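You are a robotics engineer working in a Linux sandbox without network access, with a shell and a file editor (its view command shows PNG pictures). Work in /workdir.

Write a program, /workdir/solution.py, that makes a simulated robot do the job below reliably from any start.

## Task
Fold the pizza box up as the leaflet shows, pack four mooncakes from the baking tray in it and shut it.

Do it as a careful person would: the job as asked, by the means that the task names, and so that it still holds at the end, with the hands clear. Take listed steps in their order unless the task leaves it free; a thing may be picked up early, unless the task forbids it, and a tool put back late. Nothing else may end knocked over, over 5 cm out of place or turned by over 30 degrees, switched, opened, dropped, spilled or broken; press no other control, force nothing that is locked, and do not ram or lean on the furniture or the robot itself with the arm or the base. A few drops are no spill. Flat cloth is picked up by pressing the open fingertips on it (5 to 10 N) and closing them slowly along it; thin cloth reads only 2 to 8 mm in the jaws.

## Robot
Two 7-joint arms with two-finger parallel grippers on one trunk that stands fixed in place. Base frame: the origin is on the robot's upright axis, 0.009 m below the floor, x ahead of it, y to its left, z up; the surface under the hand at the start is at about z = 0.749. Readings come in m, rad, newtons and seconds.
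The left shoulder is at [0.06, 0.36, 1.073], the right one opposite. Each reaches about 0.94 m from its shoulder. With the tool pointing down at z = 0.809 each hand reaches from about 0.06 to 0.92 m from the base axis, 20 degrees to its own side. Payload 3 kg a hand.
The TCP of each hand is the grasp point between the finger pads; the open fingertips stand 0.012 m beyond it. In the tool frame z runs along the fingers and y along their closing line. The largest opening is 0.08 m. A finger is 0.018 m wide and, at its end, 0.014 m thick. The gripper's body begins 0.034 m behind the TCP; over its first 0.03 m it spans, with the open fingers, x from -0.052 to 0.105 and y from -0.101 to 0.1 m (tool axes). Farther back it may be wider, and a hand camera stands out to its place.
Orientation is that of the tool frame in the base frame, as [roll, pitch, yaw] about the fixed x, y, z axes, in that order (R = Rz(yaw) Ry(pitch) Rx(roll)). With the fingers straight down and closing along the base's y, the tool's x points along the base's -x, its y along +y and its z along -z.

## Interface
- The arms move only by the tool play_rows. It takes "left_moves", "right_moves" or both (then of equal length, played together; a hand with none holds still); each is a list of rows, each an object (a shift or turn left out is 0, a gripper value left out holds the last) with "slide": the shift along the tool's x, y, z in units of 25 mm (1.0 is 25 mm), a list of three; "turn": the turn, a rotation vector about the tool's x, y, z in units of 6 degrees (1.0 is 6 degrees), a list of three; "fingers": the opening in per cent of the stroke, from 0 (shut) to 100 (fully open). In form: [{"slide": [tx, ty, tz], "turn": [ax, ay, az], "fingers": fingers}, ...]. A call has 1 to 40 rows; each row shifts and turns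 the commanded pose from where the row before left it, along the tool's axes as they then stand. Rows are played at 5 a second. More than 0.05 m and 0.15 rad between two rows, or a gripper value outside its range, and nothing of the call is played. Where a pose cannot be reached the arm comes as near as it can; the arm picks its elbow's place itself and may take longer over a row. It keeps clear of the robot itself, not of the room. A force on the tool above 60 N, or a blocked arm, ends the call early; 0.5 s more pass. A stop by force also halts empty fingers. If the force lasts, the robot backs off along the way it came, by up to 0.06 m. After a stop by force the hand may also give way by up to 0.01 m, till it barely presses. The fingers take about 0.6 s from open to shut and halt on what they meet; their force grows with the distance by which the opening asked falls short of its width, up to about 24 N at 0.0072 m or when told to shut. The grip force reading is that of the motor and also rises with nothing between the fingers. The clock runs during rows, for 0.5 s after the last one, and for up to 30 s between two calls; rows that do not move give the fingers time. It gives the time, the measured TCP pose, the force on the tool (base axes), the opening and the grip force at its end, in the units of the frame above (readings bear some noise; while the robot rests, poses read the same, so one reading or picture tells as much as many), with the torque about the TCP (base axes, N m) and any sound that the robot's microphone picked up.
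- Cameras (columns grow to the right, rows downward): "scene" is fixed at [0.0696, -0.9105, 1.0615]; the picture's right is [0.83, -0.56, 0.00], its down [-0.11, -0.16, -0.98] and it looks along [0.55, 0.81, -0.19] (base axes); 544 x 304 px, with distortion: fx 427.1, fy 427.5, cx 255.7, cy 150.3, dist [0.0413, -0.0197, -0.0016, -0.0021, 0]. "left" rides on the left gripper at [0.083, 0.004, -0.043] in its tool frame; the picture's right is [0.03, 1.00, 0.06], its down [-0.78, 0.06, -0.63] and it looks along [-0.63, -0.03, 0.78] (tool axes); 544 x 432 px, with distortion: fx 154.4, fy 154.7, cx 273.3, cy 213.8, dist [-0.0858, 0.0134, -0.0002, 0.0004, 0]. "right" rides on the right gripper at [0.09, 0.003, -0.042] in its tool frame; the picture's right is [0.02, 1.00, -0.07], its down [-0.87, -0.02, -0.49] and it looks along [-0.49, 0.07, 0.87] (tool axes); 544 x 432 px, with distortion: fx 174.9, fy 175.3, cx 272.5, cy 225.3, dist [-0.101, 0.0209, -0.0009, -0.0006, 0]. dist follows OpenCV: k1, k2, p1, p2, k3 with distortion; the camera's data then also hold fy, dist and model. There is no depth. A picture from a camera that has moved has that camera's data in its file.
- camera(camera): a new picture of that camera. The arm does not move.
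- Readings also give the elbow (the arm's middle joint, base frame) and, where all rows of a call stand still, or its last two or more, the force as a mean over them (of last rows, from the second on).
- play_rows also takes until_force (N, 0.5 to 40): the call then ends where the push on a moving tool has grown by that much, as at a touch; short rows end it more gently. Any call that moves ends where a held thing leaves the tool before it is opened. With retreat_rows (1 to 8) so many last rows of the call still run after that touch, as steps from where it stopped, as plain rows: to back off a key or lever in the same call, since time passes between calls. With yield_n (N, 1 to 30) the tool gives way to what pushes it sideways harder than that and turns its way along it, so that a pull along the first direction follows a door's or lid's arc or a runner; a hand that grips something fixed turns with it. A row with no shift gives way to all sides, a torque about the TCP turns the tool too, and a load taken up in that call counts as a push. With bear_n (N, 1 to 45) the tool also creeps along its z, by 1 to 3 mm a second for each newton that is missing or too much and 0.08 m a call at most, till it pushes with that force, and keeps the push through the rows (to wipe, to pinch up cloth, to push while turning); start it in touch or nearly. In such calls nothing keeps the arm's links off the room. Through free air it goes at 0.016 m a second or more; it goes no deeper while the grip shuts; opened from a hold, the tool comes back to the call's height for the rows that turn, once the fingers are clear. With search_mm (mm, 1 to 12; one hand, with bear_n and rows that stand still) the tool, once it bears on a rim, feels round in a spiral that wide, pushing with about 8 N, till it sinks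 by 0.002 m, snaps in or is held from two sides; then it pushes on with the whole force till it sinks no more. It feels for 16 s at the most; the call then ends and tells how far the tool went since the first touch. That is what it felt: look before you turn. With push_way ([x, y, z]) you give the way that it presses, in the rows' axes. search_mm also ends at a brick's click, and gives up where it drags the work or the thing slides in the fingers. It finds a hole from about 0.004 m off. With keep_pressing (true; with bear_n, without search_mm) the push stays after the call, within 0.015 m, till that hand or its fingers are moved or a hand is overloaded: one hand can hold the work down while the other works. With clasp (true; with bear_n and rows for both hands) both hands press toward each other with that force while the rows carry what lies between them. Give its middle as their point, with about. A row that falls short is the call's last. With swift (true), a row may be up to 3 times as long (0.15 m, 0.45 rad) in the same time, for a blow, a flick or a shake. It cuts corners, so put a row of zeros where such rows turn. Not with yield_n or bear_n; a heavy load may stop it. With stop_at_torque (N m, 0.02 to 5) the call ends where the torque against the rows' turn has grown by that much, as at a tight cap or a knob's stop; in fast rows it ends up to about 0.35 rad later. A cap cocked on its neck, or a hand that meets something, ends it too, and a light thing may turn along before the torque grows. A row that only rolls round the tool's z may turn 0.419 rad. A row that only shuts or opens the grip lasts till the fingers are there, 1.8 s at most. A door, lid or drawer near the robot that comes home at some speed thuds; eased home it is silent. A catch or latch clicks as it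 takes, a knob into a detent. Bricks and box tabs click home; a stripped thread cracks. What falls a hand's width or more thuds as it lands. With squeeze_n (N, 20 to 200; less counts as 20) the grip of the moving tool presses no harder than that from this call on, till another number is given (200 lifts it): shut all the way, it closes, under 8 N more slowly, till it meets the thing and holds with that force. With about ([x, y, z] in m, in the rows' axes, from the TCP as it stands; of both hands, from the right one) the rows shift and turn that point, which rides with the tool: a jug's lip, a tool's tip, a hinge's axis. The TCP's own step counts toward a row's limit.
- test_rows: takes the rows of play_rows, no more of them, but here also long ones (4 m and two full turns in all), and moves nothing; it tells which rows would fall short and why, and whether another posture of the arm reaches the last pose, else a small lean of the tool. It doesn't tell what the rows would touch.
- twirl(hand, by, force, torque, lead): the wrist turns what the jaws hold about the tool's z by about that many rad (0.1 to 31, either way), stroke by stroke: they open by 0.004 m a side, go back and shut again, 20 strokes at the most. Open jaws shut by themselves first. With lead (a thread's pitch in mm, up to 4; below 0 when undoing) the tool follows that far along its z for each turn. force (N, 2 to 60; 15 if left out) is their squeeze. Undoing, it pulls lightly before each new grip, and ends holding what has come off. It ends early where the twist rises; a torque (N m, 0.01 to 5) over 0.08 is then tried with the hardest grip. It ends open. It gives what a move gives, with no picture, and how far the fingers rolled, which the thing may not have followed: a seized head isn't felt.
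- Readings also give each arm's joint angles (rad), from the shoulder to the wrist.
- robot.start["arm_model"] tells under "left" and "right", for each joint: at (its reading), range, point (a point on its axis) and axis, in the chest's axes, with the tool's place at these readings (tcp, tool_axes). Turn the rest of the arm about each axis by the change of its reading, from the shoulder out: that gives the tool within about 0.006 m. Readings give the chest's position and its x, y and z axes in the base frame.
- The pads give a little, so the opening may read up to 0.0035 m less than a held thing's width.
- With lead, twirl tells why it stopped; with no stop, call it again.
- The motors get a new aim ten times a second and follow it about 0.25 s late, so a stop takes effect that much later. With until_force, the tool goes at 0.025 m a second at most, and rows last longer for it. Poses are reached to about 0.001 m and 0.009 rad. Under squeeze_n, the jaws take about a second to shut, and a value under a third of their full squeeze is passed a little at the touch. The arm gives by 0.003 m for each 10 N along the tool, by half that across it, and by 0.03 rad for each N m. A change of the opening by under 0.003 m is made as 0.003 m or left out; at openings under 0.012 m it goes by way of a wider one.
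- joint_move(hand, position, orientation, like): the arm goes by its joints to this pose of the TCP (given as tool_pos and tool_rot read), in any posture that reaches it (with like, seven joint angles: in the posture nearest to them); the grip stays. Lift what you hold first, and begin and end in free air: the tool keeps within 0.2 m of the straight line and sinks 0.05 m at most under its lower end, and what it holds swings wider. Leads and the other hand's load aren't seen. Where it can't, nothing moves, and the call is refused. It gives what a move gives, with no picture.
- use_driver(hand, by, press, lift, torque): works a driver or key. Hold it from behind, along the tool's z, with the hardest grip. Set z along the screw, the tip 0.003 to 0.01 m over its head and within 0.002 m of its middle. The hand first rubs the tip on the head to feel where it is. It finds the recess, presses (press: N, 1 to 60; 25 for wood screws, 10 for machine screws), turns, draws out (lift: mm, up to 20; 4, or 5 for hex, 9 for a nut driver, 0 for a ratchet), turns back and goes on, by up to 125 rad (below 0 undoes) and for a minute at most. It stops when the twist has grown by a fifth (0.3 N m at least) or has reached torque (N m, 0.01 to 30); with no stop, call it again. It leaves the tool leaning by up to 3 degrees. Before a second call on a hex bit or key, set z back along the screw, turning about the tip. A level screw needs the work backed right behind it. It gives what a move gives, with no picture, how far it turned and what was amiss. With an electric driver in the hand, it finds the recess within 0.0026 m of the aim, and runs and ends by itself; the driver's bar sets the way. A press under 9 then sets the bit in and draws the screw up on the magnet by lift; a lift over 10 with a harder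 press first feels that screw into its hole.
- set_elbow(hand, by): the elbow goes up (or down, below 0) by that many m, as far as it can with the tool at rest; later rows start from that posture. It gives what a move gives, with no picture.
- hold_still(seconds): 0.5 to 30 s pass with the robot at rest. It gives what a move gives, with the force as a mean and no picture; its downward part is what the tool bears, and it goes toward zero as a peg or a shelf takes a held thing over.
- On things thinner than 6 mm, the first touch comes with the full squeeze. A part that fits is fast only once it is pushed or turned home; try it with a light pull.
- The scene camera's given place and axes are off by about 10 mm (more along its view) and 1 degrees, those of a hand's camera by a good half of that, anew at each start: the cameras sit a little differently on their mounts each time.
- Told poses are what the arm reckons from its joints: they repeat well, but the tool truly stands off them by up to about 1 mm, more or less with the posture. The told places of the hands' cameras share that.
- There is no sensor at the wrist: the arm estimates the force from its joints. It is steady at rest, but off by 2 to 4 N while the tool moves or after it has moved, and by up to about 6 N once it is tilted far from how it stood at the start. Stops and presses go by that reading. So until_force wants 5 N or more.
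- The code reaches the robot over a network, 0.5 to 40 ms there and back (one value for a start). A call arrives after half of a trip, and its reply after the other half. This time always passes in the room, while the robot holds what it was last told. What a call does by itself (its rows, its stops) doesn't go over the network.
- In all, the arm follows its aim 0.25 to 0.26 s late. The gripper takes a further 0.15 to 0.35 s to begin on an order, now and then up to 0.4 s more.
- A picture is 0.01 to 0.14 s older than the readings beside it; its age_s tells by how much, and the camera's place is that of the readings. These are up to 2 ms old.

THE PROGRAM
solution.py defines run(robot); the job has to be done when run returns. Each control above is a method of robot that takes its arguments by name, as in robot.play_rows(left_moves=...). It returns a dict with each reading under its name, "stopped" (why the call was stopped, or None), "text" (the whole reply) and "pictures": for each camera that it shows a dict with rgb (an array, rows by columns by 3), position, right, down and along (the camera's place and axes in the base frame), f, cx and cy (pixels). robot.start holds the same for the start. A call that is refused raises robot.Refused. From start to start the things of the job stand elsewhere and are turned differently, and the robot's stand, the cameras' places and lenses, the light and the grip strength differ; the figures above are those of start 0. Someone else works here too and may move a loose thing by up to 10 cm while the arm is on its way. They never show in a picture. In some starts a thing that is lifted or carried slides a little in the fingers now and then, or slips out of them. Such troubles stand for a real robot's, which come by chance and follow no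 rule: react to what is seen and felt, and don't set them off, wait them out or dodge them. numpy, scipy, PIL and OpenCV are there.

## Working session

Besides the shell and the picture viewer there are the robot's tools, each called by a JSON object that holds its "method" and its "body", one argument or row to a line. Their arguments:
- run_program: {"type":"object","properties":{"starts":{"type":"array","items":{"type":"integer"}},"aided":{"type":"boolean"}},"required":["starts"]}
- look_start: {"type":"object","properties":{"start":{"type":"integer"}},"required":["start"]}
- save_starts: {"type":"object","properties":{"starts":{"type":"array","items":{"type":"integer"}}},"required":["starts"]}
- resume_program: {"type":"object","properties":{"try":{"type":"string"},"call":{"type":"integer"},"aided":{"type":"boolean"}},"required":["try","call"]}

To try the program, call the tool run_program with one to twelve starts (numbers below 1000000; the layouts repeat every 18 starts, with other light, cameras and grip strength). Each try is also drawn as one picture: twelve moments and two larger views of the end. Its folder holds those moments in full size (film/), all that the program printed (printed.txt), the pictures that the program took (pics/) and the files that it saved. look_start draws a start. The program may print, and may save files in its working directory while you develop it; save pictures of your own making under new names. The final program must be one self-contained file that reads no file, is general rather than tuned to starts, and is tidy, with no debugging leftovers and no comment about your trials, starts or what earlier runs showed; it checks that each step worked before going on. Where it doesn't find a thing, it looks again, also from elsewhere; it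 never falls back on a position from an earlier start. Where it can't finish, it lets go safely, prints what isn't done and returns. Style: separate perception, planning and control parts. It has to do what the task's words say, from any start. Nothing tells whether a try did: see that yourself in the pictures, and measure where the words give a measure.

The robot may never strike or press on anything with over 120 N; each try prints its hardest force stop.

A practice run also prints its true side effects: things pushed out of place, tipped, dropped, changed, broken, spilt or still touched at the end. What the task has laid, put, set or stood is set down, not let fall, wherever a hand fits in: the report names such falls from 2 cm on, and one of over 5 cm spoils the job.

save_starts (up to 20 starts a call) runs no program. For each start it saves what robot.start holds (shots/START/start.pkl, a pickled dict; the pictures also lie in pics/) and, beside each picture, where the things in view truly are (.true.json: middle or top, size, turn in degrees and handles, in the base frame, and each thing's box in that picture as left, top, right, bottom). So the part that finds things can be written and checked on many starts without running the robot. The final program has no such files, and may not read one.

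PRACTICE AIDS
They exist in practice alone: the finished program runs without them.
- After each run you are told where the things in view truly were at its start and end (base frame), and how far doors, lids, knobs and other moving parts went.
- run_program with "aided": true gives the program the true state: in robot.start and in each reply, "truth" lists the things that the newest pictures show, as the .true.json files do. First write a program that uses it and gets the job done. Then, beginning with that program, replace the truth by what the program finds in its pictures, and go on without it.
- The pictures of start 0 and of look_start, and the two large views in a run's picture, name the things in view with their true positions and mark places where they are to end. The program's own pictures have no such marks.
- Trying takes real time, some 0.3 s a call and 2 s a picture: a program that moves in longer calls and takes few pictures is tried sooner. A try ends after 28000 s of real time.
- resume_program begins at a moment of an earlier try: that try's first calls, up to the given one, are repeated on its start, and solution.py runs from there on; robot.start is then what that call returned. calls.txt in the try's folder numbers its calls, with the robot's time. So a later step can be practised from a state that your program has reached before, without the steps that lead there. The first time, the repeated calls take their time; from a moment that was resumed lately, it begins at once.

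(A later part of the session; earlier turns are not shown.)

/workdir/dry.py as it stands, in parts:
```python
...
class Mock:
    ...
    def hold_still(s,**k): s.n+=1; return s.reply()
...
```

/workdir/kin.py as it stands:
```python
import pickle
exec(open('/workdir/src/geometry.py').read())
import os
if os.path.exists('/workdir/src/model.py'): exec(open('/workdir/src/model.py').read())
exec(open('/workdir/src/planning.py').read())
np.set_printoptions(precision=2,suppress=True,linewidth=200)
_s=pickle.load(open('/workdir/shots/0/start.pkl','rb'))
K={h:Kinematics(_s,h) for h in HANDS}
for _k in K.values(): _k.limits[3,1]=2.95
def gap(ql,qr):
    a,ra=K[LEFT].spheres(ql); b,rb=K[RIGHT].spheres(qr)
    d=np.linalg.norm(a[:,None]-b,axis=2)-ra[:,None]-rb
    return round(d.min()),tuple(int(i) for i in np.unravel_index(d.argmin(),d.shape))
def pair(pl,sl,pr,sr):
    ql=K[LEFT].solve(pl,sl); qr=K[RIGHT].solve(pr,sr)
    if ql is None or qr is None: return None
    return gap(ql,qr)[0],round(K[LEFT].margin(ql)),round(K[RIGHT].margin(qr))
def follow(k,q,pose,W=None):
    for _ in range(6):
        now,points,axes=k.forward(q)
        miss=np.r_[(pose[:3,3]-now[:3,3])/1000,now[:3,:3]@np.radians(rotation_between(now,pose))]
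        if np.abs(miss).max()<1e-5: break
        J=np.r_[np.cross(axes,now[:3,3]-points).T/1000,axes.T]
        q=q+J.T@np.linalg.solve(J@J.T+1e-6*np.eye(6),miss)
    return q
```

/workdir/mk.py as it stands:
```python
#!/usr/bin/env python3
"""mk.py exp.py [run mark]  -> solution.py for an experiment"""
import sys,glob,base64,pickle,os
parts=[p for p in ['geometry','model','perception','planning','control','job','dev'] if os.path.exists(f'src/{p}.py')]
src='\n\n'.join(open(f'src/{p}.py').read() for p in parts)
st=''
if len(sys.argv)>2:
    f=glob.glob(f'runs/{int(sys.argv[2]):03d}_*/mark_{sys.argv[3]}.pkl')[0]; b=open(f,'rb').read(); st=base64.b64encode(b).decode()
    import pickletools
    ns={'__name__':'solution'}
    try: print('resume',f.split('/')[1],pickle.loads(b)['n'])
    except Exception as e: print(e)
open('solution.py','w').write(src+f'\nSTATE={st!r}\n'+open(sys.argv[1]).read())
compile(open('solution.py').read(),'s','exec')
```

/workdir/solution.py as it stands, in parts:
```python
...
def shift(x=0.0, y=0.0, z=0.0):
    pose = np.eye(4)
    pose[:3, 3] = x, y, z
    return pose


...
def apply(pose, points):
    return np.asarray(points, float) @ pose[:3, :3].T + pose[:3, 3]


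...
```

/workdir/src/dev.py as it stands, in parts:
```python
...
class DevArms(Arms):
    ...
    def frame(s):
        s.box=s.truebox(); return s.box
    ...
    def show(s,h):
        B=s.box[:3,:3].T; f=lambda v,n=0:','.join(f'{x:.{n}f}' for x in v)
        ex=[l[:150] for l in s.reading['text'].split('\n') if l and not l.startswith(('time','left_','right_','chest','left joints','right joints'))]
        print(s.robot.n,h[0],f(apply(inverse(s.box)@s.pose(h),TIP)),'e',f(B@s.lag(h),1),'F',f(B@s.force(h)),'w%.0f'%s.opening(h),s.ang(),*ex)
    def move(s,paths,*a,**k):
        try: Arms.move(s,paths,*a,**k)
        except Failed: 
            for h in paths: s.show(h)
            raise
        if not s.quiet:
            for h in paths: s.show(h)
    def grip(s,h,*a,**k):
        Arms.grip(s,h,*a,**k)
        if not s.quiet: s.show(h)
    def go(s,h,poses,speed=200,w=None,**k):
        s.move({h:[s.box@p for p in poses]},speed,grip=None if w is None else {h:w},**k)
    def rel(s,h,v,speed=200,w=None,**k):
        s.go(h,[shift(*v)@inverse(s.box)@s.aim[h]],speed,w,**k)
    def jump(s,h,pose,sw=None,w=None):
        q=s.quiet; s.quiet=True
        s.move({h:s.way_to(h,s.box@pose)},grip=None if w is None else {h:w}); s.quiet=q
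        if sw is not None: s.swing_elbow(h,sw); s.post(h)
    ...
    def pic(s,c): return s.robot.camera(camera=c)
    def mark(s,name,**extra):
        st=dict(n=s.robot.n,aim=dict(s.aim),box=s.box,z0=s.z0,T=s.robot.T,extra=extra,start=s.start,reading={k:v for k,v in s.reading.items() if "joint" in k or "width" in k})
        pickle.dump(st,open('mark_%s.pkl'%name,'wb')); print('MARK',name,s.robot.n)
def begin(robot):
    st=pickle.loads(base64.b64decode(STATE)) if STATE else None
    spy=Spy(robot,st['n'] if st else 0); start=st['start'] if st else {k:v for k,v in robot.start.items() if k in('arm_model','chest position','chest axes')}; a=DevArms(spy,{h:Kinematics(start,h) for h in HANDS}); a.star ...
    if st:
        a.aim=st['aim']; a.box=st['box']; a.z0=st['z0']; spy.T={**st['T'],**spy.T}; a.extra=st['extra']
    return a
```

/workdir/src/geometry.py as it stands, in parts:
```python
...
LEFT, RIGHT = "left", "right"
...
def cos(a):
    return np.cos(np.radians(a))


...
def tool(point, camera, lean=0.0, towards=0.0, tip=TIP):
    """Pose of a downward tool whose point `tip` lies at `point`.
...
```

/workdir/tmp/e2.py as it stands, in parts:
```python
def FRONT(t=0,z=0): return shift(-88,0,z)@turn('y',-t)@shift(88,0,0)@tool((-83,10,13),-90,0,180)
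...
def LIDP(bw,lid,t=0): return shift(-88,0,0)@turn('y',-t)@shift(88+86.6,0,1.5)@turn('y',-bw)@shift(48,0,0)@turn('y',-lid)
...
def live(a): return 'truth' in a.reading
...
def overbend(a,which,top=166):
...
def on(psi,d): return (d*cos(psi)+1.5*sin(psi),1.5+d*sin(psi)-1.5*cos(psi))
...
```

```bash
cd /workdir && cat >> tmp/steps2.py <<'E'
def PIV(sy,x,z,press=5):
    lam=np.degrees(np.arcsin((z-3)/94)); rho=94*cos(lam)
    phi=np.degrees(np.arctan2(9,rho)+np.arcsin((77+x-28)/np.hypot(rho,9)))
    return tool((164.6,sy*28,3-press),sy*(phi-90),lam+0.3*max(press,0),180+sy*phi,tip=(0,sy*54,12))
def pivot(a,sy,hold=0):
    a.jump(RIGHT,PIV(sy,36,17,-60),w=80)
    a.go(RIGHT,[PIV(sy,36,17,-5)],100); a.go(RIGHT,[PIV(sy,36,17)],30); a.show(RIGHT)
    a.move({RIGHT:[a.box@PIV(sy,*p) for p in [(29,20),(18,27),(5,31),on(105,31),on(120,31),on(135,32),on(150,33),on(165,34),on(176,35)]]},40,20); a.pic('right'); a.show(RIGHT)
    if hold: a.robot.hold_still(seconds=hold)
    a.move({RIGHT:[a.box@PIV(sy,*p) for p in [on(150,33),on(120,31),(5,31),(18,27)]]},60,30); a.pic('right'); a.show(RIGHT)
    a.go(RIGHT,[PIV(sy,18,27,-60)],100)
E
cat > tmp/x.py <<'E'
def run(robot):
    a=begin(robot); a.quiet=True
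    a.go(LEFT,[FRONT(0,1)],20); a.grip(LEFT,24); a.go(LEFT,[FRONT(0,0)],20); a.grip(LEFT,0);a.go(LEFT,[FRONT(0,-2)],20); a.pic('right'); a.show(LEFT)
    if live(a): a.frame()
    pivot(a,1); pivot(a,-1,8); overbend(a,0,178); a.pic('right'); a.show(RIGHT); a.robot.hold_still(seconds=30); a.rel(RIGHT,(0,0,50)); a.pic('right'); a.show(RIGHT); a.mark('over')
E
cat tmp/steps2.py tmp/x.py > tmp/e2.py; ./mk.py tmp/e2.py 46 over && python3 dry.py
```

```text
resume 046_start0 225
dry ok 262
```

{"method": "resume_program", "body": {
  "try": "046_start0",
  "call": 225,
  "aided": true
}}

```text
start 0: the program ran to its end; ended at 379 s after 37 calls; force stops 0; side effects: cake box front is still touched; cake box inner is still touched; picture: runs/048_start0/film.png
truly, at the start (base frame, m): pizza box middle [0.562, -0.139, 0.75], turned -159.0 degrees; mooncake middle [0.57, 0.201, 0.764], turned 138.0 degrees; pizza box inside top [0.562, -0.141, 0.752], turned -159.0 degrees; mooncake middle [0.432, 0.214, 0.764], turned 69.0 degrees; mooncake middle [0.504, 0.127, 0.764], turned -104.0 degrees; mooncake middle [0.471, 0.26, 0.764], turned -56.0 degrees; pizza box left back ear middle [0.699, -0.205, 0.75], turned to 0.0 degrees (shut 90.0, open 0.0); pizza box back wall middle [0.601, -0.243, 0.75], turned to -0.0 degrees (shut 90.0, open 0.0); pizza box left side middle [0.661, -0.102, 0.75], turned to 0.0 degrees (shut 90.0, open 0.0); box leaflet middle [0.809, -0.042, 0.882], turned -80.0 degrees; pizza box left lid wing middle [0.729, -0.311, 0.75], turned to 0.0 degrees (shut 90.0, open 0.0); pizza box lid middle [0.638, -0.342, 0.75], turned to 0.0 degrees (shut 90.0, open 0.0); pizza box right back ear middle [0.502, -0.279, 0.75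], turned to 0.0 degrees (shut 90.0, open 0.0); pizza box right side middle [0.463, -0.176, 0.75], turned to 0.0 degrees (shut 90.0, open 0.0); pizza box left front ear middle [0.621, 0.003, 0.75], turned to -0.0 degrees (shut 90.0, open 0.0); pizza box front wall middle [0.523, -0.035, 0.75], turned to -0.0 degrees (shut 90.0, open 0.0)
truly, at the end (base frame, m): pizza box middle [0.514, -0.213, 0.75], turned -175.0 degrees; mooncake middle [0.57, 0.201, 0.764], turned 138.0 degrees; pizza box inside top [0.515, -0.215, 0.752], turned -175.0 degrees; mooncake middle [0.432, 0.214, 0.764], turned 69.0 degrees; mooncake middle [0.504, 0.127, 0.764], turned -104.0 degrees; mooncake middle [0.471, 0.26, 0.764], turned -56.0 degrees; pizza box front wall middle [0.507, -0.126, 0.775], turned to 89.6 degrees (shut 90.0, open 0.0); pizza box inner wall middle [0.507, -0.133, 0.776], turned to 99.0 degrees (shut 90.0, open 0.0); pizza box wall top middle [0.507, -0.13, 0.799], turned to 81.5 degrees (shut 90.0, open 0.0); pizza box right front ear middle [0.455, -0.135, 0.774], turned to 89.6 degrees (shut 90.0, open 0.0); pizza box left side middle [0.596, -0.205, 0.775], turned to 88.7 degrees (shut 90.0, open 0.0); pizza box right side middle [0.434, -0.22, 0.775], turned to 91.5 degrees (shut 90.0, open 0.0); pizza box lid flap middle [0.542, -0.51, 0.77], turned to 88.2 degrees (shut 90.0, open 0.0); pizza box left back ear middle [0.577, -0.293, 0.775], turned to 85.1 degrees (shut 90.0, open 0.0); pizza box right back ear middle [0.468, -0.301, 0.774], turned to 89.7 degrees (shut 90.0, open 0.0); pizza box right lid wing middle [0.462, -0.438, 0.769], turned to 102.6 degrees (shut 90.0, open 0.0)
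truly, parts that move: pizza box left back ear turns from 90 (shut) to 0 (open) degrees: 0 at the start, 0 to 85.2 on the way, 85.1 at the end; pizza box back wall turns from 90 (shut) to 0 (open) degrees: -0 at the start, -0 to 1.8 on the way, -0 at the end; pizza box left side turns from 90 (shut) to 0 (open) degrees: 0 at the start, 0 to 88.8 on the way, 88.7 at the end; pizza box left lid wing turns from 90 (shut) to 0 (open) degrees: 0 at the start, 0 to 172 on the way, 87.8 at the end; pizza box lid turns from 90 (shut) to 0 (open) degrees: 0 at the start, -1.2 to 0 on the way, -0.5 at the end; pizza box right back ear turns from 90 (shut) to 0 (open) degrees: 0 at the start, 0 to 89.7 on the way, 89.7 at the end; pizza box right side turns from 90 (shut) to 0 (open) degrees: 0 at the start, 0 to 91.5 on the way, 91.5 at the end; pizza box left front ear turns from 90 (shut) to 0 (open) degrees: -0 at the start, -0 to 89.6 on the way, 89.6 at the end
231 l -83,11,13 e 0.3,0.6,2.2 F -2,0,4 w10 #1,-1,1 y0 t0 LBE~85 RBE~90 LW52 RW39 FL81
234 r 183,78,11 e 0.8,-0.0,3.8 F 3,0,5 w79 #0,-0,1 y0 t0 LBE85 RBE~90 LW52 RW~39 FL~81
236 r 216,43,5 e -0.8,1.3,4.4 F -2,1,8 w80 #0,-0,1 y0 t0 LBE~85 RBE~90 LW172 RW~39 FL81
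238 r 196,70,17 e 0.1,0.3,3.4 F -1,0,9 w79 #0,-0,1 y0 t0 LBE85 RBE~90 LW88 RW~39 FL~81
242 r 183,-79,11 e 1.5,-0.6,3.7 F 0,-3,7 w79 #0,-0,1 y0 t0 LBE~85 RBE90 LW~88 RW39 FL~81
244 r 217,-41,5 e 0.2,-0.1,4.3 F -2,-4,7 w80 #0,1,1 y0 t0 LBE~85 RBE~90 LW88 RW172 FL81
247 r 197,-68,16 e 1.1,1.1,3.3 F 1,-1,7 w79 #0,1,1 y0 t0 LBE~85 RBE90 LW~88 RW103 FL~81
251 r 298,1,14 e 1.1,0.9,0.4 F 0,-0,-1 w80 #0,-0,1 y0 t0 LBE~85 RBE~90 LW88 RW103 FL81
253 r 255,-0,20 e 1.5,-0.3,0.2 F 1,-2,-1 w80 #0,-0,1 y0 t0 LBE~85 RBE~90 LW88 RW103 FL103
255 r 226,1,7 e 1.8,0.5,2.7 F 3,-2,5 w80 #-1,1,1 y0 t0 LBE~85 RBE~90 LW88 RW103 FL172
257 r 276,-0,20 e 0.9,-0.2,0.7 F -0,1,-1 w80 #0,1,1 y0 t0 LBE~85 RBE~90 LW88 RW103 FL88
259 r 268,-1,130 e 0.9,-0.8,0.0 F -1,-1,0 w80 #0,-0,1 y0 t0 LBE~85 RBE~90 LW88 RW103 FL88
262 r 268,0,180 e 1.0,0.0,-0.1 F -1,-1,-2 w80 #0,-0,1 y0 t0 LBE85 RBE90 LW~88 RW103 FL88
MARK over 262
```

```bash
cd /workdir && cat > tmp/x.py <<'E'
def run(robot):
    a=begin(robot); a.quiet=True; a.hide+=['LBE','RBE']; sy=1
    a.jump(RIGHT,PIV(sy,18,27,-60),w=80)
    a.go(RIGHT,[PIV(sy,18,27,-5)],100); a.go(RIGHT,[PIV(sy,18,27)],30)
    for hold in ([1],[3],[8],[30],[30,30,30]):
        a.move({RIGHT:[a.box@PIV(sy,*p) for p in [(5,31),on(105,31),on(120,31),on(135,32),on(150,33),on(165,34),on(176,35)]]},40,20)
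        for h in hold: a.robot.hold_still(seconds=h)
        a.move({RIGHT:[a.box@PIV(sy,*p) for p in [on(150,33),on(120,31),(5,31),(18,27)]]},60,30); a.pic('right'); print(hold); a.show(RIGHT)
E
cat tmp/steps2.py tmp/x.py > tmp/e2.py; ./mk.py tmp/e2.py 48 over && python3 dry.py
```

```text
resume 048_start0 262
dry ok 287
```

{"method": "resume_program", "body": {
  "try": "048_start0",
  "call": 262,
  "aided": true
}}

```text
start 0: the program ran to its end; ended at 550 s after 25 calls; force stops 0; side effects: cake box front is still touched; cake box inner is still touched; cake box lid is still touched; picture: runs/049_start0/film.png
truly, at the start (base frame, m): pizza box middle [0.562, -0.139, 0.75], turned -159.0 degrees; mooncake middle [0.57, 0.201, 0.764], turned 138.0 degrees; pizza box inside top [0.562, -0.141, 0.752], turned -159.0 degrees; mooncake middle [0.432, 0.214, 0.764], turned 69.0 degrees; mooncake middle [0.504, 0.127, 0.764], turned -104.0 degrees; mooncake middle [0.471, 0.26, 0.764], turned -56.0 degrees; pizza box left back ear middle [0.699, -0.205, 0.75], turned to 0.0 degrees (shut 90.0, open 0.0); pizza box back wall middle [0.601, -0.243, 0.75], turned to -0.0 degrees (shut 90.0, open 0.0); pizza box left side middle [0.661, -0.102, 0.75], turned to 0.0 degrees (shut 90.0, open 0.0); box leaflet middle [0.809, -0.042, 0.882], turned -80.0 degrees; pizza box left lid wing middle [0.729, -0.311, 0.75], turned to 0.0 degrees (shut 90.0, open 0.0); pizza box lid middle [0.638, -0.342, 0.75], turned to 0.0 degrees (shut 90.0, open 0.0); pizza box right back ear middle [0.502, -0.279, 0.75], turned to 0.0 degrees (shut 90.0, open 0.0); pizza box right side middle [0.463, -0.176, 0.75], turned to 0.0 degrees (shut 90.0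, open 0.0); pizza box left front ear middle [0.621, 0.003, 0.75], turned to -0.0 degrees (shut 90.0, open 0.0); pizza box front wall middle [0.523, -0.035, 0.75], turned to -0.0 degrees (shut 90.0, open 0.0)
truly, at the end (base frame, m): pizza box middle [0.514, -0.213, 0.75], turned -175.0 degrees; mooncake middle [0.57, 0.201, 0.764], turned 138.0 degrees; pizza box inside top [0.515, -0.215, 0.752], turned -175.0 degrees; mooncake middle [0.432, 0.214, 0.764], turned 69.0 degrees; mooncake middle [0.504, 0.127, 0.764], turned -104.0 degrees; mooncake middle [0.471, 0.26, 0.764], turned -56.0 degrees; pizza box front wall middle [0.507, -0.127, 0.775], turned to 89.6 degrees (shut 90.0, open 0.0); pizza box inner wall middle [0.507, -0.133, 0.776], turned to 99.0 degrees (shut 90.0, open 0.0); pizza box left lid wing middle [0.607, -0.425, 0.768], turned to 103.6 degrees (shut 90.0, open 0.0); pizza box wall top middle [0.507, -0.13, 0.799], turned to 81.5 degrees (shut 90.0, open 0.0); pizza box right front ear middle [0.455, -0.135, 0.774], turned to 89.6 degrees (shut 90.0, open 0.0); pizza box lid middle [0.534, -0.428, 0.75], turned to 0.0 degrees (shut 90.0, open 0.0); pizza box left side middle [0.596, -0.206, 0.775], turned to 88.7 degrees (shut 90.0, open 0.0); pizza box left back ear middle [0.577, -0.293, 0.775], turned to 85.1 degrees (shut 90.0, open 0.0); pizza box back wall middle [0.525, -0.323, 0.75], turned to -0.0 degrees (shut 90.0, open 0.0); pizza box lid flap middle [0.541, -0.51, 0.77], turned to 88.1 degrees (shut 90.0, open 0.0)
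truly, parts that move: pizza box left back ear turns from 90 (shut) to 0 (open) degrees: 0 at the start, 0 to 85.2 on the way, 85.1 at the end; pizza box back wall turns from 90 (shut) to 0 (open) degrees: -0 at the start, -0 to 1.8 on the way, -0 at the end; pizza box left side turns from 90 (shut) to 0 (open) degrees: 0 at the start, 0 to 88.8 on the way, 88.7 at the end; pizza box left lid wing turns from 90 (shut) to 0 (open) degrees: 0 at the start, 0 to 172 on the way, 103.6 at the end; pizza box lid turns from 90 (shut) to 0 (open) degrees: 0 at the start, -1.2 to 0 on the way, 0 at the end; pizza box right back ear turns from 90 (shut) to 0 (open) degrees: 0 at the start, 0 to 89.7 on the way, 89.7 at the end; pizza box right side turns from 90 (shut) to 0 (open) degrees: 0 at the start, 0 to 91.5 on the way, 91.5 at the end; pizza box left front ear turns from 90 (shut) to 0 (open) degrees: -0 at the start, -0 to -0 on the way, -0 at the end
[1]
269 r 196,70,17 e -0.0,0.5,3.5 F -2,-0,8 w80 #0,1,1 y0 t0 LW97 RW~103 FL88
[3]
273 r 196,70,17 e 0.3,0.3,3.5 F 0,0,8 w79 #0,1,1 y0 t0 LW102 RW~103 FL88
[8]
277 r 196,70,17 e 0.6,0.4,3.8 F -0,1,8 w79 #0,1,1 y0 t0 LW104 RW~103 FL88
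[30]
281 r 197,70,17 e 0.8,0.5,4.0 F 2,0,8 w79 #0,1,1 y0 t0 LW104 RW~103 FL88
[30, 30, 30]
287 r 197,70,17 e 1.1,0.4,3.8 F -2,1,8 w79 #0,-0,1 y0 t0 LW104 RW~103 FL88
```

```bash
cd /workdir && cat >> tmp/steps2.py <<'E'
def BACK(bw,lid,a0,lean,t=0,off=0): return tool(apply(LIDP(bw,lid,t),(a0,0,-1.5-off)),0,lean,0,tip=(-9,0,12))
def HORN(dx=0,dz=0): return tool((-87+dx,0,51+dz),180,40,180,tip=(9,0,12))
def raise_back(a):
    a.go(LEFT,[FRONT(5,3),FRONT(15,3),FRONT(25)],60)
    a.go(RIGHT,[shift(60,0,60)@BACK(-3,0,140,75,25,12),shift(60,0,10)@BACK(-3,0,140,75,25,12)],w=0)
    a.go(RIGHT,[BACK(-3,0,140,75,25,12)],80); a.pic('scene'); a.show(RIGHT)
    S=(.25,.5,.75,1)
    a.move({LEFT:[a.box@FRONT(25*(1-s),-2*s) for s in S],RIGHT:[a.box@BACK(50*s,0,140,75-15*s,25*(1-s)) for s in S]},60)
    a.go(RIGHT,[BACK(b,l,140,60) for b,l in ((60,1),(70,2),(80,3),(90,8))],80); a.pic('scene'); a.show(RIGHT); a.robot.hold_still(seconds=6)
    a.go(RIGHT,[BACK(b,0,140,65) for b in (80,70,60,50,40,30)],80); a.pic('scene'); a.show(RIGHT)
def close(a):
    for s in ((50,0,140,60),(70,1,120,60),(88,4,90,55),(90,15,70,45),(90,30,55,35),(90,50,60,30),(90,62,80,28),(90,72,100,25),(90,78,108,25),(90,84,110,25)):
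        a.go(RIGHT,[BACK(*s)],60); a.pic('scene'); a.show(RIGHT)
E
cat > tmp/x.py <<'E'
def run(robot):
    a=begin(robot); a.quiet=True; a.robot.n=287; a.aim[RIGHT]=a.box@PIV(1,18,27)
    a.go(RIGHT,[PIV(1,18,27,-60)],100); a.jump(RIGHT,shift(60,0,60)@BACK(-3,0,140,75,25,12))
    raise_back(a); a.mark('raised')
    a.grip(LEFT,30); a.rel(LEFT,(0,0,70)); a.jump(LEFT,HORN(0,25),w=60); a.go(LEFT,[HORN(0,-7)],30); a.pic('left'); a.show(LEFT); a.mark('horn')
    close(a); a.mark('tucked')
    a.go(LEFT,[HORN(0,3),HORN(-30,5)],40); a.pic('scene'); a.show(LEFT)
    a.go(RIGHT,[BACK(90,90,125,25,off=2)],30); a.pic('scene'); a.show(RIGHT)
    a.go(RIGHT,[BACK(90,90,130,25,off=-2)],30); a.pic('scene'); a.show(RIGHT); a.robot.hold_still(seconds=8); a.mark('pressed')
    a.rel(RIGHT,(0,0,60),30); a.pic('scene'); a.show(RIGHT); a.robot.hold_still(seconds=20); a.pic('scene'); a.show(RIGHT)
E
cat tmp/steps2.py tmp/x.py > tmp/e2.py; ./mk.py tmp/e2.py 48 over && sed -i 's/a.robot.n=287; a.aim\[RIGHT\]=a.box@PIV(1,18,27)/pass/' solution.py && python3 dry.py; ./mk.py tmp/e2.py 48 over
```

```text
resume 048_start0 262
dry ok 310
resume 048_start0 262
```

{"method": "resume_program", "body": {
  "try": "049_start0",
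  "call": 287,
  "aided": true
}}

```text
start 0: the program crashed; ended at 596 s after 36 calls; force stops 1, the hardest at 79 N; side effects: cake box roll is still touched; cake box lid is still touched; cake box flap is still touched; picture: runs/050_start0/film.png
truly, at the start (base frame, m): pizza box middle [0.562, -0.139, 0.75], turned -159.0 degrees; mooncake middle [0.57, 0.201, 0.764], turned 138.0 degrees; pizza box inside top [0.562, -0.141, 0.752], turned -159.0 degrees; mooncake middle [0.432, 0.214, 0.764], turned 69.0 degrees; mooncake middle [0.504, 0.127, 0.764], turned -104.0 degrees; mooncake middle [0.471, 0.26, 0.764], turned -56.0 degrees; pizza box left back ear middle [0.699, -0.205, 0.75], turned to 0.0 degrees (shut 90.0, open 0.0); pizza box back wall middle [0.601, -0.243, 0.75], turned to -0.0 degrees (shut 90.0, open 0.0); pizza box left side middle [0.661, -0.102, 0.75], turned to 0.0 degrees (shut 90.0, open 0.0); box leaflet middle [0.809, -0.042, 0.882], turned -80.0 degrees; pizza box left lid wing middle [0.729, -0.311, 0.75], turned to 0.0 degrees (shut 90.0, open 0.0); pizza box lid middle [0.638, -0.342, 0.75], turned to 0.0 degrees (shut 90.0, open 0.0); pizza box right back ear middle [0.502, -0.279, 0.75], turned to 0.0 degrees (shut 90.0, open 0.0); pizza box right side middle [0.463, -0.176, 0.75], turned to 0.0 degrees (shut 90.0, open 0.0); pizza box left front ear middle [0.621, 0.003, 0.75], turned to -0.0 degrees (shut 90.0, open 0.0); pizza box front wall middle [0.523, -0.035, 0.75], turned to -0.0 degrees (shut 90.0, open 0.0)
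truly, at the end (base frame, m): pizza box middle [0.515, -0.211, 0.75], turned -175.0 degrees; mooncake middle [0.432, 0.214, 0.764], turned 69.0 degrees; mooncake middle [0.504, 0.127, 0.764], turned -104.0 degrees; mooncake middle [0.471, 0.26, 0.764], turned -56.0 degrees; pizza box lid middle [0.516, -0.221, 0.828], turned to 67.7 degrees (shut 90.0, open 0.0); pizza box wall top middle [0.508, -0.128, 0.799], turned to 81.1 degrees (shut 90.0, open 0.0); pizza box lid flap middle [0.508, -0.137, 0.84], turned to 88.3 degrees (shut 90.0, open 0.0); pizza box inner wall middle [0.508, -0.131, 0.776], turned to 97.9 degrees (shut 90.0, open 0.0); pizza box front wall middle [0.507, -0.124, 0.775], turned to 89.7 degrees (shut 90.0, open 0.0); pizza box left lid wing middle [0.588, -0.204, 0.813], turned to 103.4 degrees (shut 90.0, open 0.0); pizza box right lid wing middle [0.442, -0.217, 0.813], turned to 102.4 degrees (shut 90.0, open 0.0); pizza box back wall middle [0.523, -0.296, 0.775], turned to 90.7 degrees (shut 90.0, open 0.0); pizza box right side middle [0.434, -0.218, 0.775], turned to 91.2 degrees (shut 90.0, open 0.0); box leaflet middle [0.809, -0.042, 0.882], turned -80.0 degrees; baking tray middle [0.503, 0.195, 0.755], turned 46.0 degrees; rack parts board middle [0.63, -0.179, 0.398], turned -81.0 degrees
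truly, parts that move: pizza box left back ear turns from 90 (shut) to 0 (open) degrees: 0 at the start, 0 to 118.9 on the way, 96.7 at the end; pizza box back wall turns from 90 (shut) to 0 (open) degrees: -0 at the start, -0 to 91.6 on the way, 90.7 at the end; pizza box left side turns from 90 (shut) to 0 (open) degrees: 0 at the start, 0 to 88.8 on the way, 88.8 at the end; pizza box left lid wing turns from 90 (shut) to 0 (open) degrees: 0 at the start, 0 to 172 on the way, 103.4 at the end; pizza box lid turns from 90 (shut) to 0 (open) degrees: 0 at the start, -1.1 to 67.8 on the way, 67.7 at the end; pizza box right back ear turns from 90 (shut) to 0 (open) degrees: 0 at the start, 0 to 90.1 on the way, 90.1 at the end; pizza box right side turns from 90 (shut) to 0 (open) degrees: 0 at the start, 0 to 91.5 on the way, 91.2 at the end; pizza box left front ear turns from 90 (shut) to 0 (open) degrees: -0 at the start, -0 to -0 on the way, -0 at the end
104 RW102 FL88
299 r 257,-0,87 e 2.9,0.0,0.8 F -2,-1,-2 w0 #1,-1,1 y0 t0 LBE85 RBE~90 BW40 LW103 RW102 FL88
MARK raised 299
304 l -79,1,56 e 1.1,1.2,6.3 F -1,-2,15 w60 #1,-1,1 y0 t0 LBE85 RBE90 BW40 LW103 RW102 FL88
MARK horn 304
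306 r 216,-0,138 e 2.6,-0.3,1.1 F 1,-3,-4 w0 #1,-1,1 y0 t0 LBE~86 RBE90 BW50 LW103 RW102 FL88
308 r 151,-1,153 e 3.3,-0.5,1.6 F 0,-1,-4 w0 #1,-1,1 y0 t0 LBE88 RBE~90 BW68 LID3 LW103 RW102 FL88
310 r 95,-1,134 e 3.5,-1.0,1.5 F 1,-2,-1 w0 #1,-1,1 y0 t0 LBE89 RBE~90 BW86 LID5 LW103 RW102 FL88
312 r 80,-1,112 e 3.5,-0.6,1.2 F 1,-0,-1 w0 #1,-1,1 y0 t0 LBE90 RBE90 BW90 LID12 LW103 RW102 FL88
314 r 72,-0,95 e 3.8,-0.3,2.6 F 1,-1,2 w0 #1,-1,1 y0 t0 LBE90 RBE90 BW90 LID25 LW103 RW102 FL88
316 r 53,-1,86 e 4.0,-1.2,1.0 F 3,-2,-1 w0 #1,-1,2 y0 t0 LBE90 RBE90 BW90 LID47 LW103 RW102 FL88
318 r 28,-1,86 e 3.1,-0.9,1.7 F -0,1,2 w0 #1,-1,1 y0 t0 LBE90 RBE90 BW90 LID59 LW103 RW102 FL88
320 r 8,-1,82 e 8.3,-0.6,4.3 F 13,-3,6 w0 #0,-1,2 y0 t0 LBE98 RBE~90 BW91 LID68 LW103 RW102 FL88
322 r 5,0,81 e 15.6,0.2,11.8 F 30,-9,32 w0 #-2,0,1 y0 t0 LBE119 RBE~90 BW92 LID67 LW103 RW102 FL89
323 r 5,1,83 e 0.0,0.0,0.0 F -0,1,0 w2 #-3,1,1 y0 t0 LBE97 RBE~90 BW91 LID68 LW103 RW102 FL88 stops so far: 1, the hardest at 79 N stopped in row 1 (right hand): the force on the tool passed its limit at 79 N (the readings are from after the stop); the commanded pose is now the me
Traceback (most recent call last):
  File "solution.py", line 427, in run
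    close(a); a.mark('tucked')
    ~~~~~^^^
  File "solution.py", line 421, in close
    a.go(RIGHT,[BACK(*s)],60); a.pic('scene'); a.show(RIGHT)
    ~~~~^^^^^^^^^^^^^^^^^^^^^
  File "solution.py", line 328, in go
    s.move({h:[s.box@p for p in poses]},speed,grip=None if w is None else {h:w},**k)
    ~~~~~~^^^^^^^^^^^^^^^^^^^^^^^^^^^^^^^^^^^^^^^^^^^^^^^^^^^^^^^^^^^^^^^^^^^^^^^^^^
  File "solution.py", line 318, in move
    try: Arms.move(s,paths,*a,**k)
         ~~~~~~~~~^^^^^^^^^^^^^^^^
  File "solution.py", line 245, in move
    raise Failed("a move ended early: %s" % (self.reading["stopped"] or "out of reach"))
<run_path>.Failed: a move ended early: stopped in row 1 (right hand): the force on the tool passed its limit at 79 N (the readings are from after the stop); the commanded pose is now the measured one
```

```bash
cd /workdir && head -8 runs/050_start0/printed.txt | cut -c1-120; cat > tmp/x.py <<'E'
def run(robot):
    a=begin(robot); a.quiet=True; a.robot.n=318; a.aim[RIGHT]=a.box@BACK(90,62,80,28)
    def look(h=RIGHT): a.pic('scene'); a.show(h)
    a.go(LEFT,[HORN(0,1),HORN(-25,1),HORN(-25,-5)],40); look()
    a.go(RIGHT,[BACK(90,73,100,25)],60); look()
    a.go(LEFT,[HORN(-12,-3),HORN(-3,1)],20); look(LEFT)
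    a.go(RIGHT,[BACK(90,78,108,25)],60); look()
    a.go(RIGHT,[BACK(90,81,110,25)],60); look()
    a.go(LEFT,[HORN(-30,5)],40); look(LEFT); a.mark('tucked')
    a.go(RIGHT,[BACK(90,90,125,25,off=2)],30); look()
    a.go(RIGHT,[BACK(90,90,130,25,off=-2)],30); look(); a.robot.hold_still(seconds=8); a.mark('pressed')
    a.rel(RIGHT,(0,0,60),30); look(); a.robot.hold_still(seconds=20); look()
E
cat tmp/steps2.py tmp/x.py > tmp/e2.py; ./mk.py tmp/e2.py 50 horn
```

```text
293 r 254,1,126 e 2.6,0.6,1.2 F -1,-2,-1 w0 #-8,-1,39 y0 t25 LBE85 RBE~90 BW3 LW104 RW102 FL88
296 r 76,-0,182 e 2.6,-0.1,1.0 F 1,-2,-2 w0 #1,-1,2 y0 t0 LBE~90 RBE~90 BW~89 LID8 LW104 RW102 FL88
299 r 257,-0,87 e 2.9,0.0,0.8 F -2,-1,-2 w0 #1,-1,1 y0 t0 LBE85 RBE~90 BW40 LW103 RW102 FL88
MARK raised 299
304 l -79,1,56 e 1.1,1.2,6.3 F -1,-2,15 w60 #1,-1,1 y0 t0 LBE85 RBE90 BW40 LW103 RW102 FL88
MARK horn 304
306 r 216,-0,138 e 2.6,-0.3,1.1 F 1,-3,-4 w0 #1,-1,1 y0 t0 LBE~86 RBE90 BW50 LW103 RW102 FL88
308 r 151,-1,153 e 3.3,-0.5,1.6 F 0,-1,-4 w0 #1,-1,1 y0 t0 LBE88 RBE~90 BW68 LID3 LW103 RW102 FL88
resume 050_start0 304
```

{"method": "resume_program", "body": {
  "try": "050_start0",
  "call": 318,
  "aided": true
}}

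```text
start 0: the program ran to its end; ended at 635 s after 21 calls; force stops 0; side effects: cake box lid is still touched; picture: runs/051_start0/film.png
truly, at the start (base frame, m): pizza box middle [0.562, -0.139, 0.75], turned -159.0 degrees; mooncake middle [0.57, 0.201, 0.764], turned 138.0 degrees; pizza box inside top [0.562, -0.141, 0.752], turned -159.0 degrees; mooncake middle [0.432, 0.214, 0.764], turned 69.0 degrees; mooncake middle [0.504, 0.127, 0.764], turned -104.0 degrees; mooncake middle [0.471, 0.26, 0.764], turned -56.0 degrees; pizza box left back ear middle [0.699, -0.205, 0.75], turned to 0.0 degrees (shut 90.0, open 0.0); pizza box back wall middle [0.601, -0.243, 0.75], turned to -0.0 degrees (shut 90.0, open 0.0); pizza box left side middle [0.661, -0.102, 0.75], turned to 0.0 degrees (shut 90.0, open 0.0); box leaflet middle [0.809, -0.042, 0.882], turned -80.0 degrees; pizza box left lid wing middle [0.729, -0.311, 0.75], turned to 0.0 degrees (shut 90.0, open 0.0); pizza box lid middle [0.638, -0.342, 0.75], turned to 0.0 degrees (shut 90.0, open 0.0); pizza box right back ear middle [0.502, -0.279, 0.75], turned to 0.0 degrees (shut 90.0, open 0.0); pizza box right side middle [0.463, -0.176, 0.75], turned to 0.0 degrees (shut 90.0, open 0.0); pizza box left front ear middle [0.621, 0.003, 0.75], turned to -0.0 degrees (shut 90.0, open 0.0); pizza box front wall middle [0.523, -0.035, 0.75], turned to -0.0 degrees (shut 90.0, open 0.0)
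truly, at the end (base frame, m): pizza box middle [0.509, -0.17, 0.75], turned -174.0 degrees; mooncake middle [0.57, 0.201, 0.764], turned 138.0 degrees; pizza box inside top [0.509, -0.172, 0.752], turned -174.0 degrees; mooncake middle [0.432, 0.214, 0.764], turned 69.0 degrees; mooncake middle [0.504, 0.127, 0.764], turned -104.0 degrees; mooncake middle [0.471, 0.26, 0.764], turned -56.0 degrees; pizza box wall top middle [0.501, -0.087, 0.799], turned to 81.2 degrees (shut 90.0, open 0.0); pizza box inner wall middle [0.501, -0.091, 0.776], turned to 97.8 degrees (shut 90.0, open 0.0); pizza box front wall middle [0.5, -0.084, 0.775], turned to 89.5 degrees (shut 90.0, open 0.0); pizza box lid middle [0.51, -0.177, 0.801], turned to 90.7 degrees (shut 90.0, open 0.0); pizza box right front ear middle [0.449, -0.092, 0.774], turned to 89.6 degrees (shut 90.0, open 0.0); pizza box left lid wing middle [0.582, -0.166, 0.783], turned to 103.2 degrees (shut 90.0, open 0.0); pizza box right lid wing middle [0.437, -0.181, 0.783], turned to 102.4 degrees (shut 90.0, open 0.0); pizza box back wall middle [0.518, -0.257, 0.775], turned to 87.3 degrees (shut 90.0, open 0.0); pizza box left side middle [0.591, -0.162, 0.775], turned to 89.0 degrees (shut 90.0, open 0.0); pizza box right side middle [0.429, -0.178, 0.775], turned to 91.4 degrees (shut 90.0, open 0.0)
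truly, parts that move: pizza box left back ear turns from 90 (shut) to 0 (open) degrees: 0 at the start, 0 to 90.1 on the way, 90 at the end; pizza box back wall turns from 90 (shut) to 0 (open) degrees: -0 at the start, -0 to 90.6 on the way, 87.3 at the end; pizza box left side turns from 90 (shut) to 0 (open) degrees: 0 at the start, 0 to 89.4 on the way, 89 at the end; pizza box left lid wing turns from 90 (shut) to 0 (open) degrees: 0 at the start, 0 to 103.6 on the way, 103.2 at the end; pizza box lid turns from 90 (shut) to 0 (open) degrees: 0 at the start, -1.1 to 91.8 on the way, 90.7 at the end; pizza box right back ear turns from 90 (shut) to 0 (open) degrees: 0 at the start, 0 to 90.1 on the way, 90.1 at the end; pizza box right side turns from 90 (shut) to 0 (open) degrees: 0 at the start, 0 to 91.5 on the way, 91.4 at the end; pizza box left front ear turns from 90 (shut) to 0 (open) degrees: -0 at the start, -0 to -0 on the way, -0 at the end
320 r 28,-1,85 e 3.3,-1.1,1.1 F 0,-1,2 w0 #1,-1,1 y0 t0 LBE90 RBE~90 BW90 LID60 LW103 RW102 FL88
322 r 3,-1,78 e 3.5,-1.2,1.5 F 0,-2,-1 w0 #-19,-1,1 y0 t0 LBE90 RBE~90 BW90 LID67 LW103 RW102 FL88
324 l -82,1,57 e 0.7,0.8,-0.4 F -2,2,-1 w60 #-15,-1,1 y1 t0 LBE90 RBE~90 BW90 LID66 LW103 RW102 FL105
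326 r -7,-1,73 e 3.3,-0.5,3.2 F -0,0,2 w0 #-23,-1,1 y1 t0 LBE90 RBE~90 BW90 LID73 LW103 RW102 FL140
328 r -8,-1,70 e 5.4,-0.5,5.6 F 5,-3,12 w0 #-23,-0,1 y1 t0 LBE~90 RBE~90 BW90 LID76 LW103 RW102 FL142
330 l -110,1,62 e 0.5,0.7,0.5 F 2,-0,1 w60 #-24,-1,1 y1 t0 LBE~90 RBE~90 BW90 LID79 LW103 RW102 FL96
MARK tucked 330
332 r -27,-1,52 e 3.2,-0.7,2.4 F 1,-0,-0 w0 #-38,-1,1 y1 t0 LBE~90 RBE~90 BW90 LID92 LW103 RW~102 FL89
334 r -30,-1,52 e 4.9,-0.5,6.4 F 4,-2,11 w0 #-41,-1,1 y1 t0 LBE~90 RBE~90 BW91 LID92 LW103 RW~102 FL89
MARK pressed 335
337 r -32,-1,106 e 2.9,-0.9,0.4 F -0,-0,-1 w0 #-43,-1,1 y1 t0 LBE~90 RBE~90 BW87 LID91 LW103 RW102 FL88
339 r -32,-1,106 e 2.9,-0.9,0.4 F -0,-0,-1 w0 #-43,-1,1 y1 t0 LBE~90 RBE~90 BW87 LID91 LW103 RW102 FL88
```

```bash
cd /workdir && cat > tmp/x.py <<'E'
def run(robot):
    a=begin(robot); a.quiet=True; a.hide+=['LBE','RBE']
    def look(h=RIGHT): a.pic('scene'); a.show(h)
    a.rel(LEFT,(-60,0,100)); look(LEFT)
    for dz in (6,3,3,3,5,40): a.rel(RIGHT,(0,0,dz),30); look()
    a.robot.hold_still(seconds=20); look(); a.rel(RIGHT,(100,0,100)); look(); a.mark('end')
E
cat tmp/steps2.py tmp/x.py > tmp/e2.py; ./mk.py tmp/e2.py 51 pressed
```

```text
resume 051_start0 335
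```

{"method": "resume_program", "body": {
  "try": "051_start0",
  "call": 335,
  "aided": true
}}

```text
start 0: the program ran to its end; ended at 641 s after 18 calls; force stops 0; side effects: none; picture: runs/052_start0/film.png
truly, at the start (base frame, m): pizza box middle [0.562, -0.139, 0.75], turned -159.0 degrees; mooncake middle [0.57, 0.201, 0.764], turned 138.0 degrees; pizza box inside top [0.562, -0.141, 0.752], turned -159.0 degrees; mooncake middle [0.432, 0.214, 0.764], turned 69.0 degrees; mooncake middle [0.504, 0.127, 0.764], turned -104.0 degrees; mooncake middle [0.471, 0.26, 0.764], turned -56.0 degrees; pizza box left back ear middle [0.699, -0.205, 0.75], turned to 0.0 degrees (shut 90.0, open 0.0); pizza box back wall middle [0.601, -0.243, 0.75], turned to -0.0 degrees (shut 90.0, open 0.0); pizza box left side middle [0.661, -0.102, 0.75], turned to 0.0 degrees (shut 90.0, open 0.0); box leaflet middle [0.809, -0.042, 0.882], turned -80.0 degrees; pizza box left lid wing middle [0.729, -0.311, 0.75], turned to 0.0 degrees (shut 90.0, open 0.0); pizza box lid middle [0.638, -0.342, 0.75], turned to 0.0 degrees (shut 90.0, open 0.0); pizza box right back ear middle [0.502, -0.279, 0.75], turned to 0.0 degrees (shut 90.0, open 0.0); pizza box right side middle [0.463, -0.176, 0.75], turned to 0.0 degrees (shut 90.0, open 0.0); pizza box left front ear middle [0.621, 0.003, 0.75], turned to -0.0 degrees (shut 90.0, open 0.0); pizza box front wall middle [0.523, -0.035, 0.75], turned to -0.0 degrees (shut 90.0, open 0.0)
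truly, at the end (base frame, m): pizza box middle [0.509, -0.17, 0.75], turned -174.0 degrees; mooncake middle [0.57, 0.201, 0.764], turned 138.0 degrees; pizza box inside top [0.51, -0.171, 0.752], turned -174.0 degrees; mooncake middle [0.432, 0.214, 0.764], turned 69.0 degrees; mooncake middle [0.504, 0.127, 0.764], turned -104.0 degrees; mooncake middle [0.471, 0.26, 0.764], turned -56.0 degrees; pizza box lid flap middle [0.502, -0.096, 0.806], turned to 91.3 degrees (shut 90.0, open 0.0); pizza box wall top middle [0.501, -0.087, 0.799], turned to 81.2 degrees (shut 90.0, open 0.0); pizza box front wall middle [0.501, -0.083, 0.775], turned to 89.5 degrees (shut 90.0, open 0.0); pizza box lid middle [0.51, -0.179, 0.812], turned to 83.7 degrees (shut 90.0, open 0.0); pizza box back wall middle [0.518, -0.257, 0.775], turned to 86.6 degrees (shut 90.0, open 0.0); pizza box right lid wing middle [0.437, -0.18, 0.795], turned to 102.4 degrees (shut 90.0, open 0.0); pizza box left side middle [0.591, -0.161, 0.775], turned to 89.1 degrees (shut 90.0, open 0.0); pizza box right side middle [0.429, -0.178, 0.775], turned to 91.4 degrees (shut 90.0, open 0.0); baking tray middle [0.503, 0.195, 0.755], turned 46.0 degrees; box leaflet middle [0.809, -0.042, 0.882], turned -80.0 degrees
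truly, parts that move: pizza box left back ear turns from 90 (shut) to 0 (open) degrees: 0 at the start, 0 to 0 on the way, 0 at the end; pizza box back wall turns from 90 (shut) to 0 (open) degrees: -0 at the start, -0 to 90.6 on the way, 86.6 at the end; pizza box left side turns from 90 (shut) to 0 (open) degrees: 0 at the start, 0 to 89.4 on the way, 89.1 at the end; pizza box left lid wing turns from 90 (shut) to 0 (open) degrees: 0 at the start, 0 to 103.4 on the way, 103.3 at the end; pizza box lid turns from 90 (shut) to 0 (open) degrees: 0 at the start, 0 to 91.8 on the way, 83.7 at the end; pizza box right back ear turns from 90 (shut) to 0 (open) degrees: 0 at the start, 0 to 0 on the way, 0 at the end; pizza box right side turns from 90 (shut) to 0 (open) degrees: 0 at the start, 0 to 91.4 on the way, 91.4 at the end; pizza box left front ear turns from 90 (shut) to 0 (open) degrees: -0 at the start, -0 to -0 on the way, -0 at the end
337 l -170,-0,163 e 0.0,-0.1,0.7 F 2,1,-0 w60 #-41,-1,1 y1 t0 BW91 LID92 LW103 RW102 FL89
339 r -32,-2,53 e 2.9,-1.5,1.7 F -1,-1,-1 w0 #-43,-1,1 y1 t0 BW90 LID92 LW103 RW102 FL88
341 r -32,-1,56 e 3.3,-1.1,1.5 F -0,-1,-2 w0 #-43,-1,1 y1 t0 BW88 LID91 LW103 RW102 FL88
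343 r -32,-1,59 e 3.5,-1.1,1.3 F -1,-0,-2 w0 #-43,-1,1 y1 t0 BW87 LID90 LW103 RW102 FL89
345 r -32,-1,61 e 3.3,-1.0,1.1 F -0,0,-2 w0 #-43,-1,1 y1 t0 BW87 LID88 LW103 RW102 FL90
347 r -32,-1,66 e 2.9,-1.3,1.2 F -1,-0,-2 w0 #-43,-1,1 y1 t0 BW87 LID84 LW103 RW102 FL91
349 r -32,-1,107 e 2.9,-0.9,1.3 F -1,-1,-2 w0 #-43,-1,1 y1 t0 BW87 LID84 LW103 RW102 FL91
351 r -32,-1,107 e 2.9,-0.9,1.3 F -1,-1,-2 w0 #-43,-1,1 y1 t0 BW87 LID84 LW103 RW102 FL91
353 r 68,-1,206 e 2.7,-1.2,1.2 F -1,-1,-2 w0 #-43,-1,1 y1 t0 BW87 LID84 LW103 RW102 FL91
MARK end 353
```

```bash
cd /workdir && sed -n '/^STATE=/,$p' runs/043_start0/solution.py | sed -n '/^def swing/,$p' | cut -c1-260
```

```text
def swing(a,to):
    b=a.box; a.move({LEFT:[b@FRONT(2,3),to@FRONT(2,3),to@FRONT(0,-2)]},80); a.box=to
def run(robot):
    a=begin(robot); a.quiet=True
    def rd(t=''): print(t,'%.1f/%.1f'%(a.opening(LEFT),a.reading['left_finger_force']),*['STOP']*bool(a.reading['stopped']),a.force(LEFT)[2],end=' |')
    a.rel(LEFT,(0,0,60))
    for sx,sy in ((1,1),(1,-1),(-1,1),(-1,-1)):
        a.move({LEFT:[tool((540,170,749+120),150)]},grip={LEFT:58}); a.pic('left')
        C=[np.array(k['centre'][:2])*1000 for k in a.robot.cakes if k['centre'][1]>0] or [np.array([500,200.])]
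        C.sort(key=lambda p:p[1]); c=C[0]
        az=max(range(60,181,10),key=lambda az:min([80]+[np.linalg.norm(c+s*38*np.array([-sin(az),cos(az)])-o) for o in C[1:] for s in (1,-1)]))
        P=lambda z:tool((*c,749.1+z),az)
        a.move({LEFT:[P(50)]}); a.pic('left'); c0=c
        c=min([np.array(k['centre'][:2])*1000 for k in a.robot.cakes] or [c],key=lambda p:np.linalg.norm(p-c)); print('\n',c0,c,az)
        a.move({LEFT:[P(35)]}); a.move({LEFT:[P(13)]},60)
        w0=a.opening(LEFT); a.grip(LEFT,w0-round(w0-42.6)+.35); rd()
        a.move({LEFT:[P(70)]},100); rd()
        Q=lambda z:tool((30*sx,30*sy,z),180+45*sx*sy)
        a.go(LEFT,[Q(70)]); rd(); a.go(LEFT,[Q(12)],60); rd(); a.grip(LEFT,53); a.go(LEFT,[Q(80)],100)
    a.pic('left'); a.pic('right'); a.show(LEFT); print([apply(inverse(a.box),np.array(k['centre'])*1000).round() for k in a.robot.cakes]); a.mark('packed')
```

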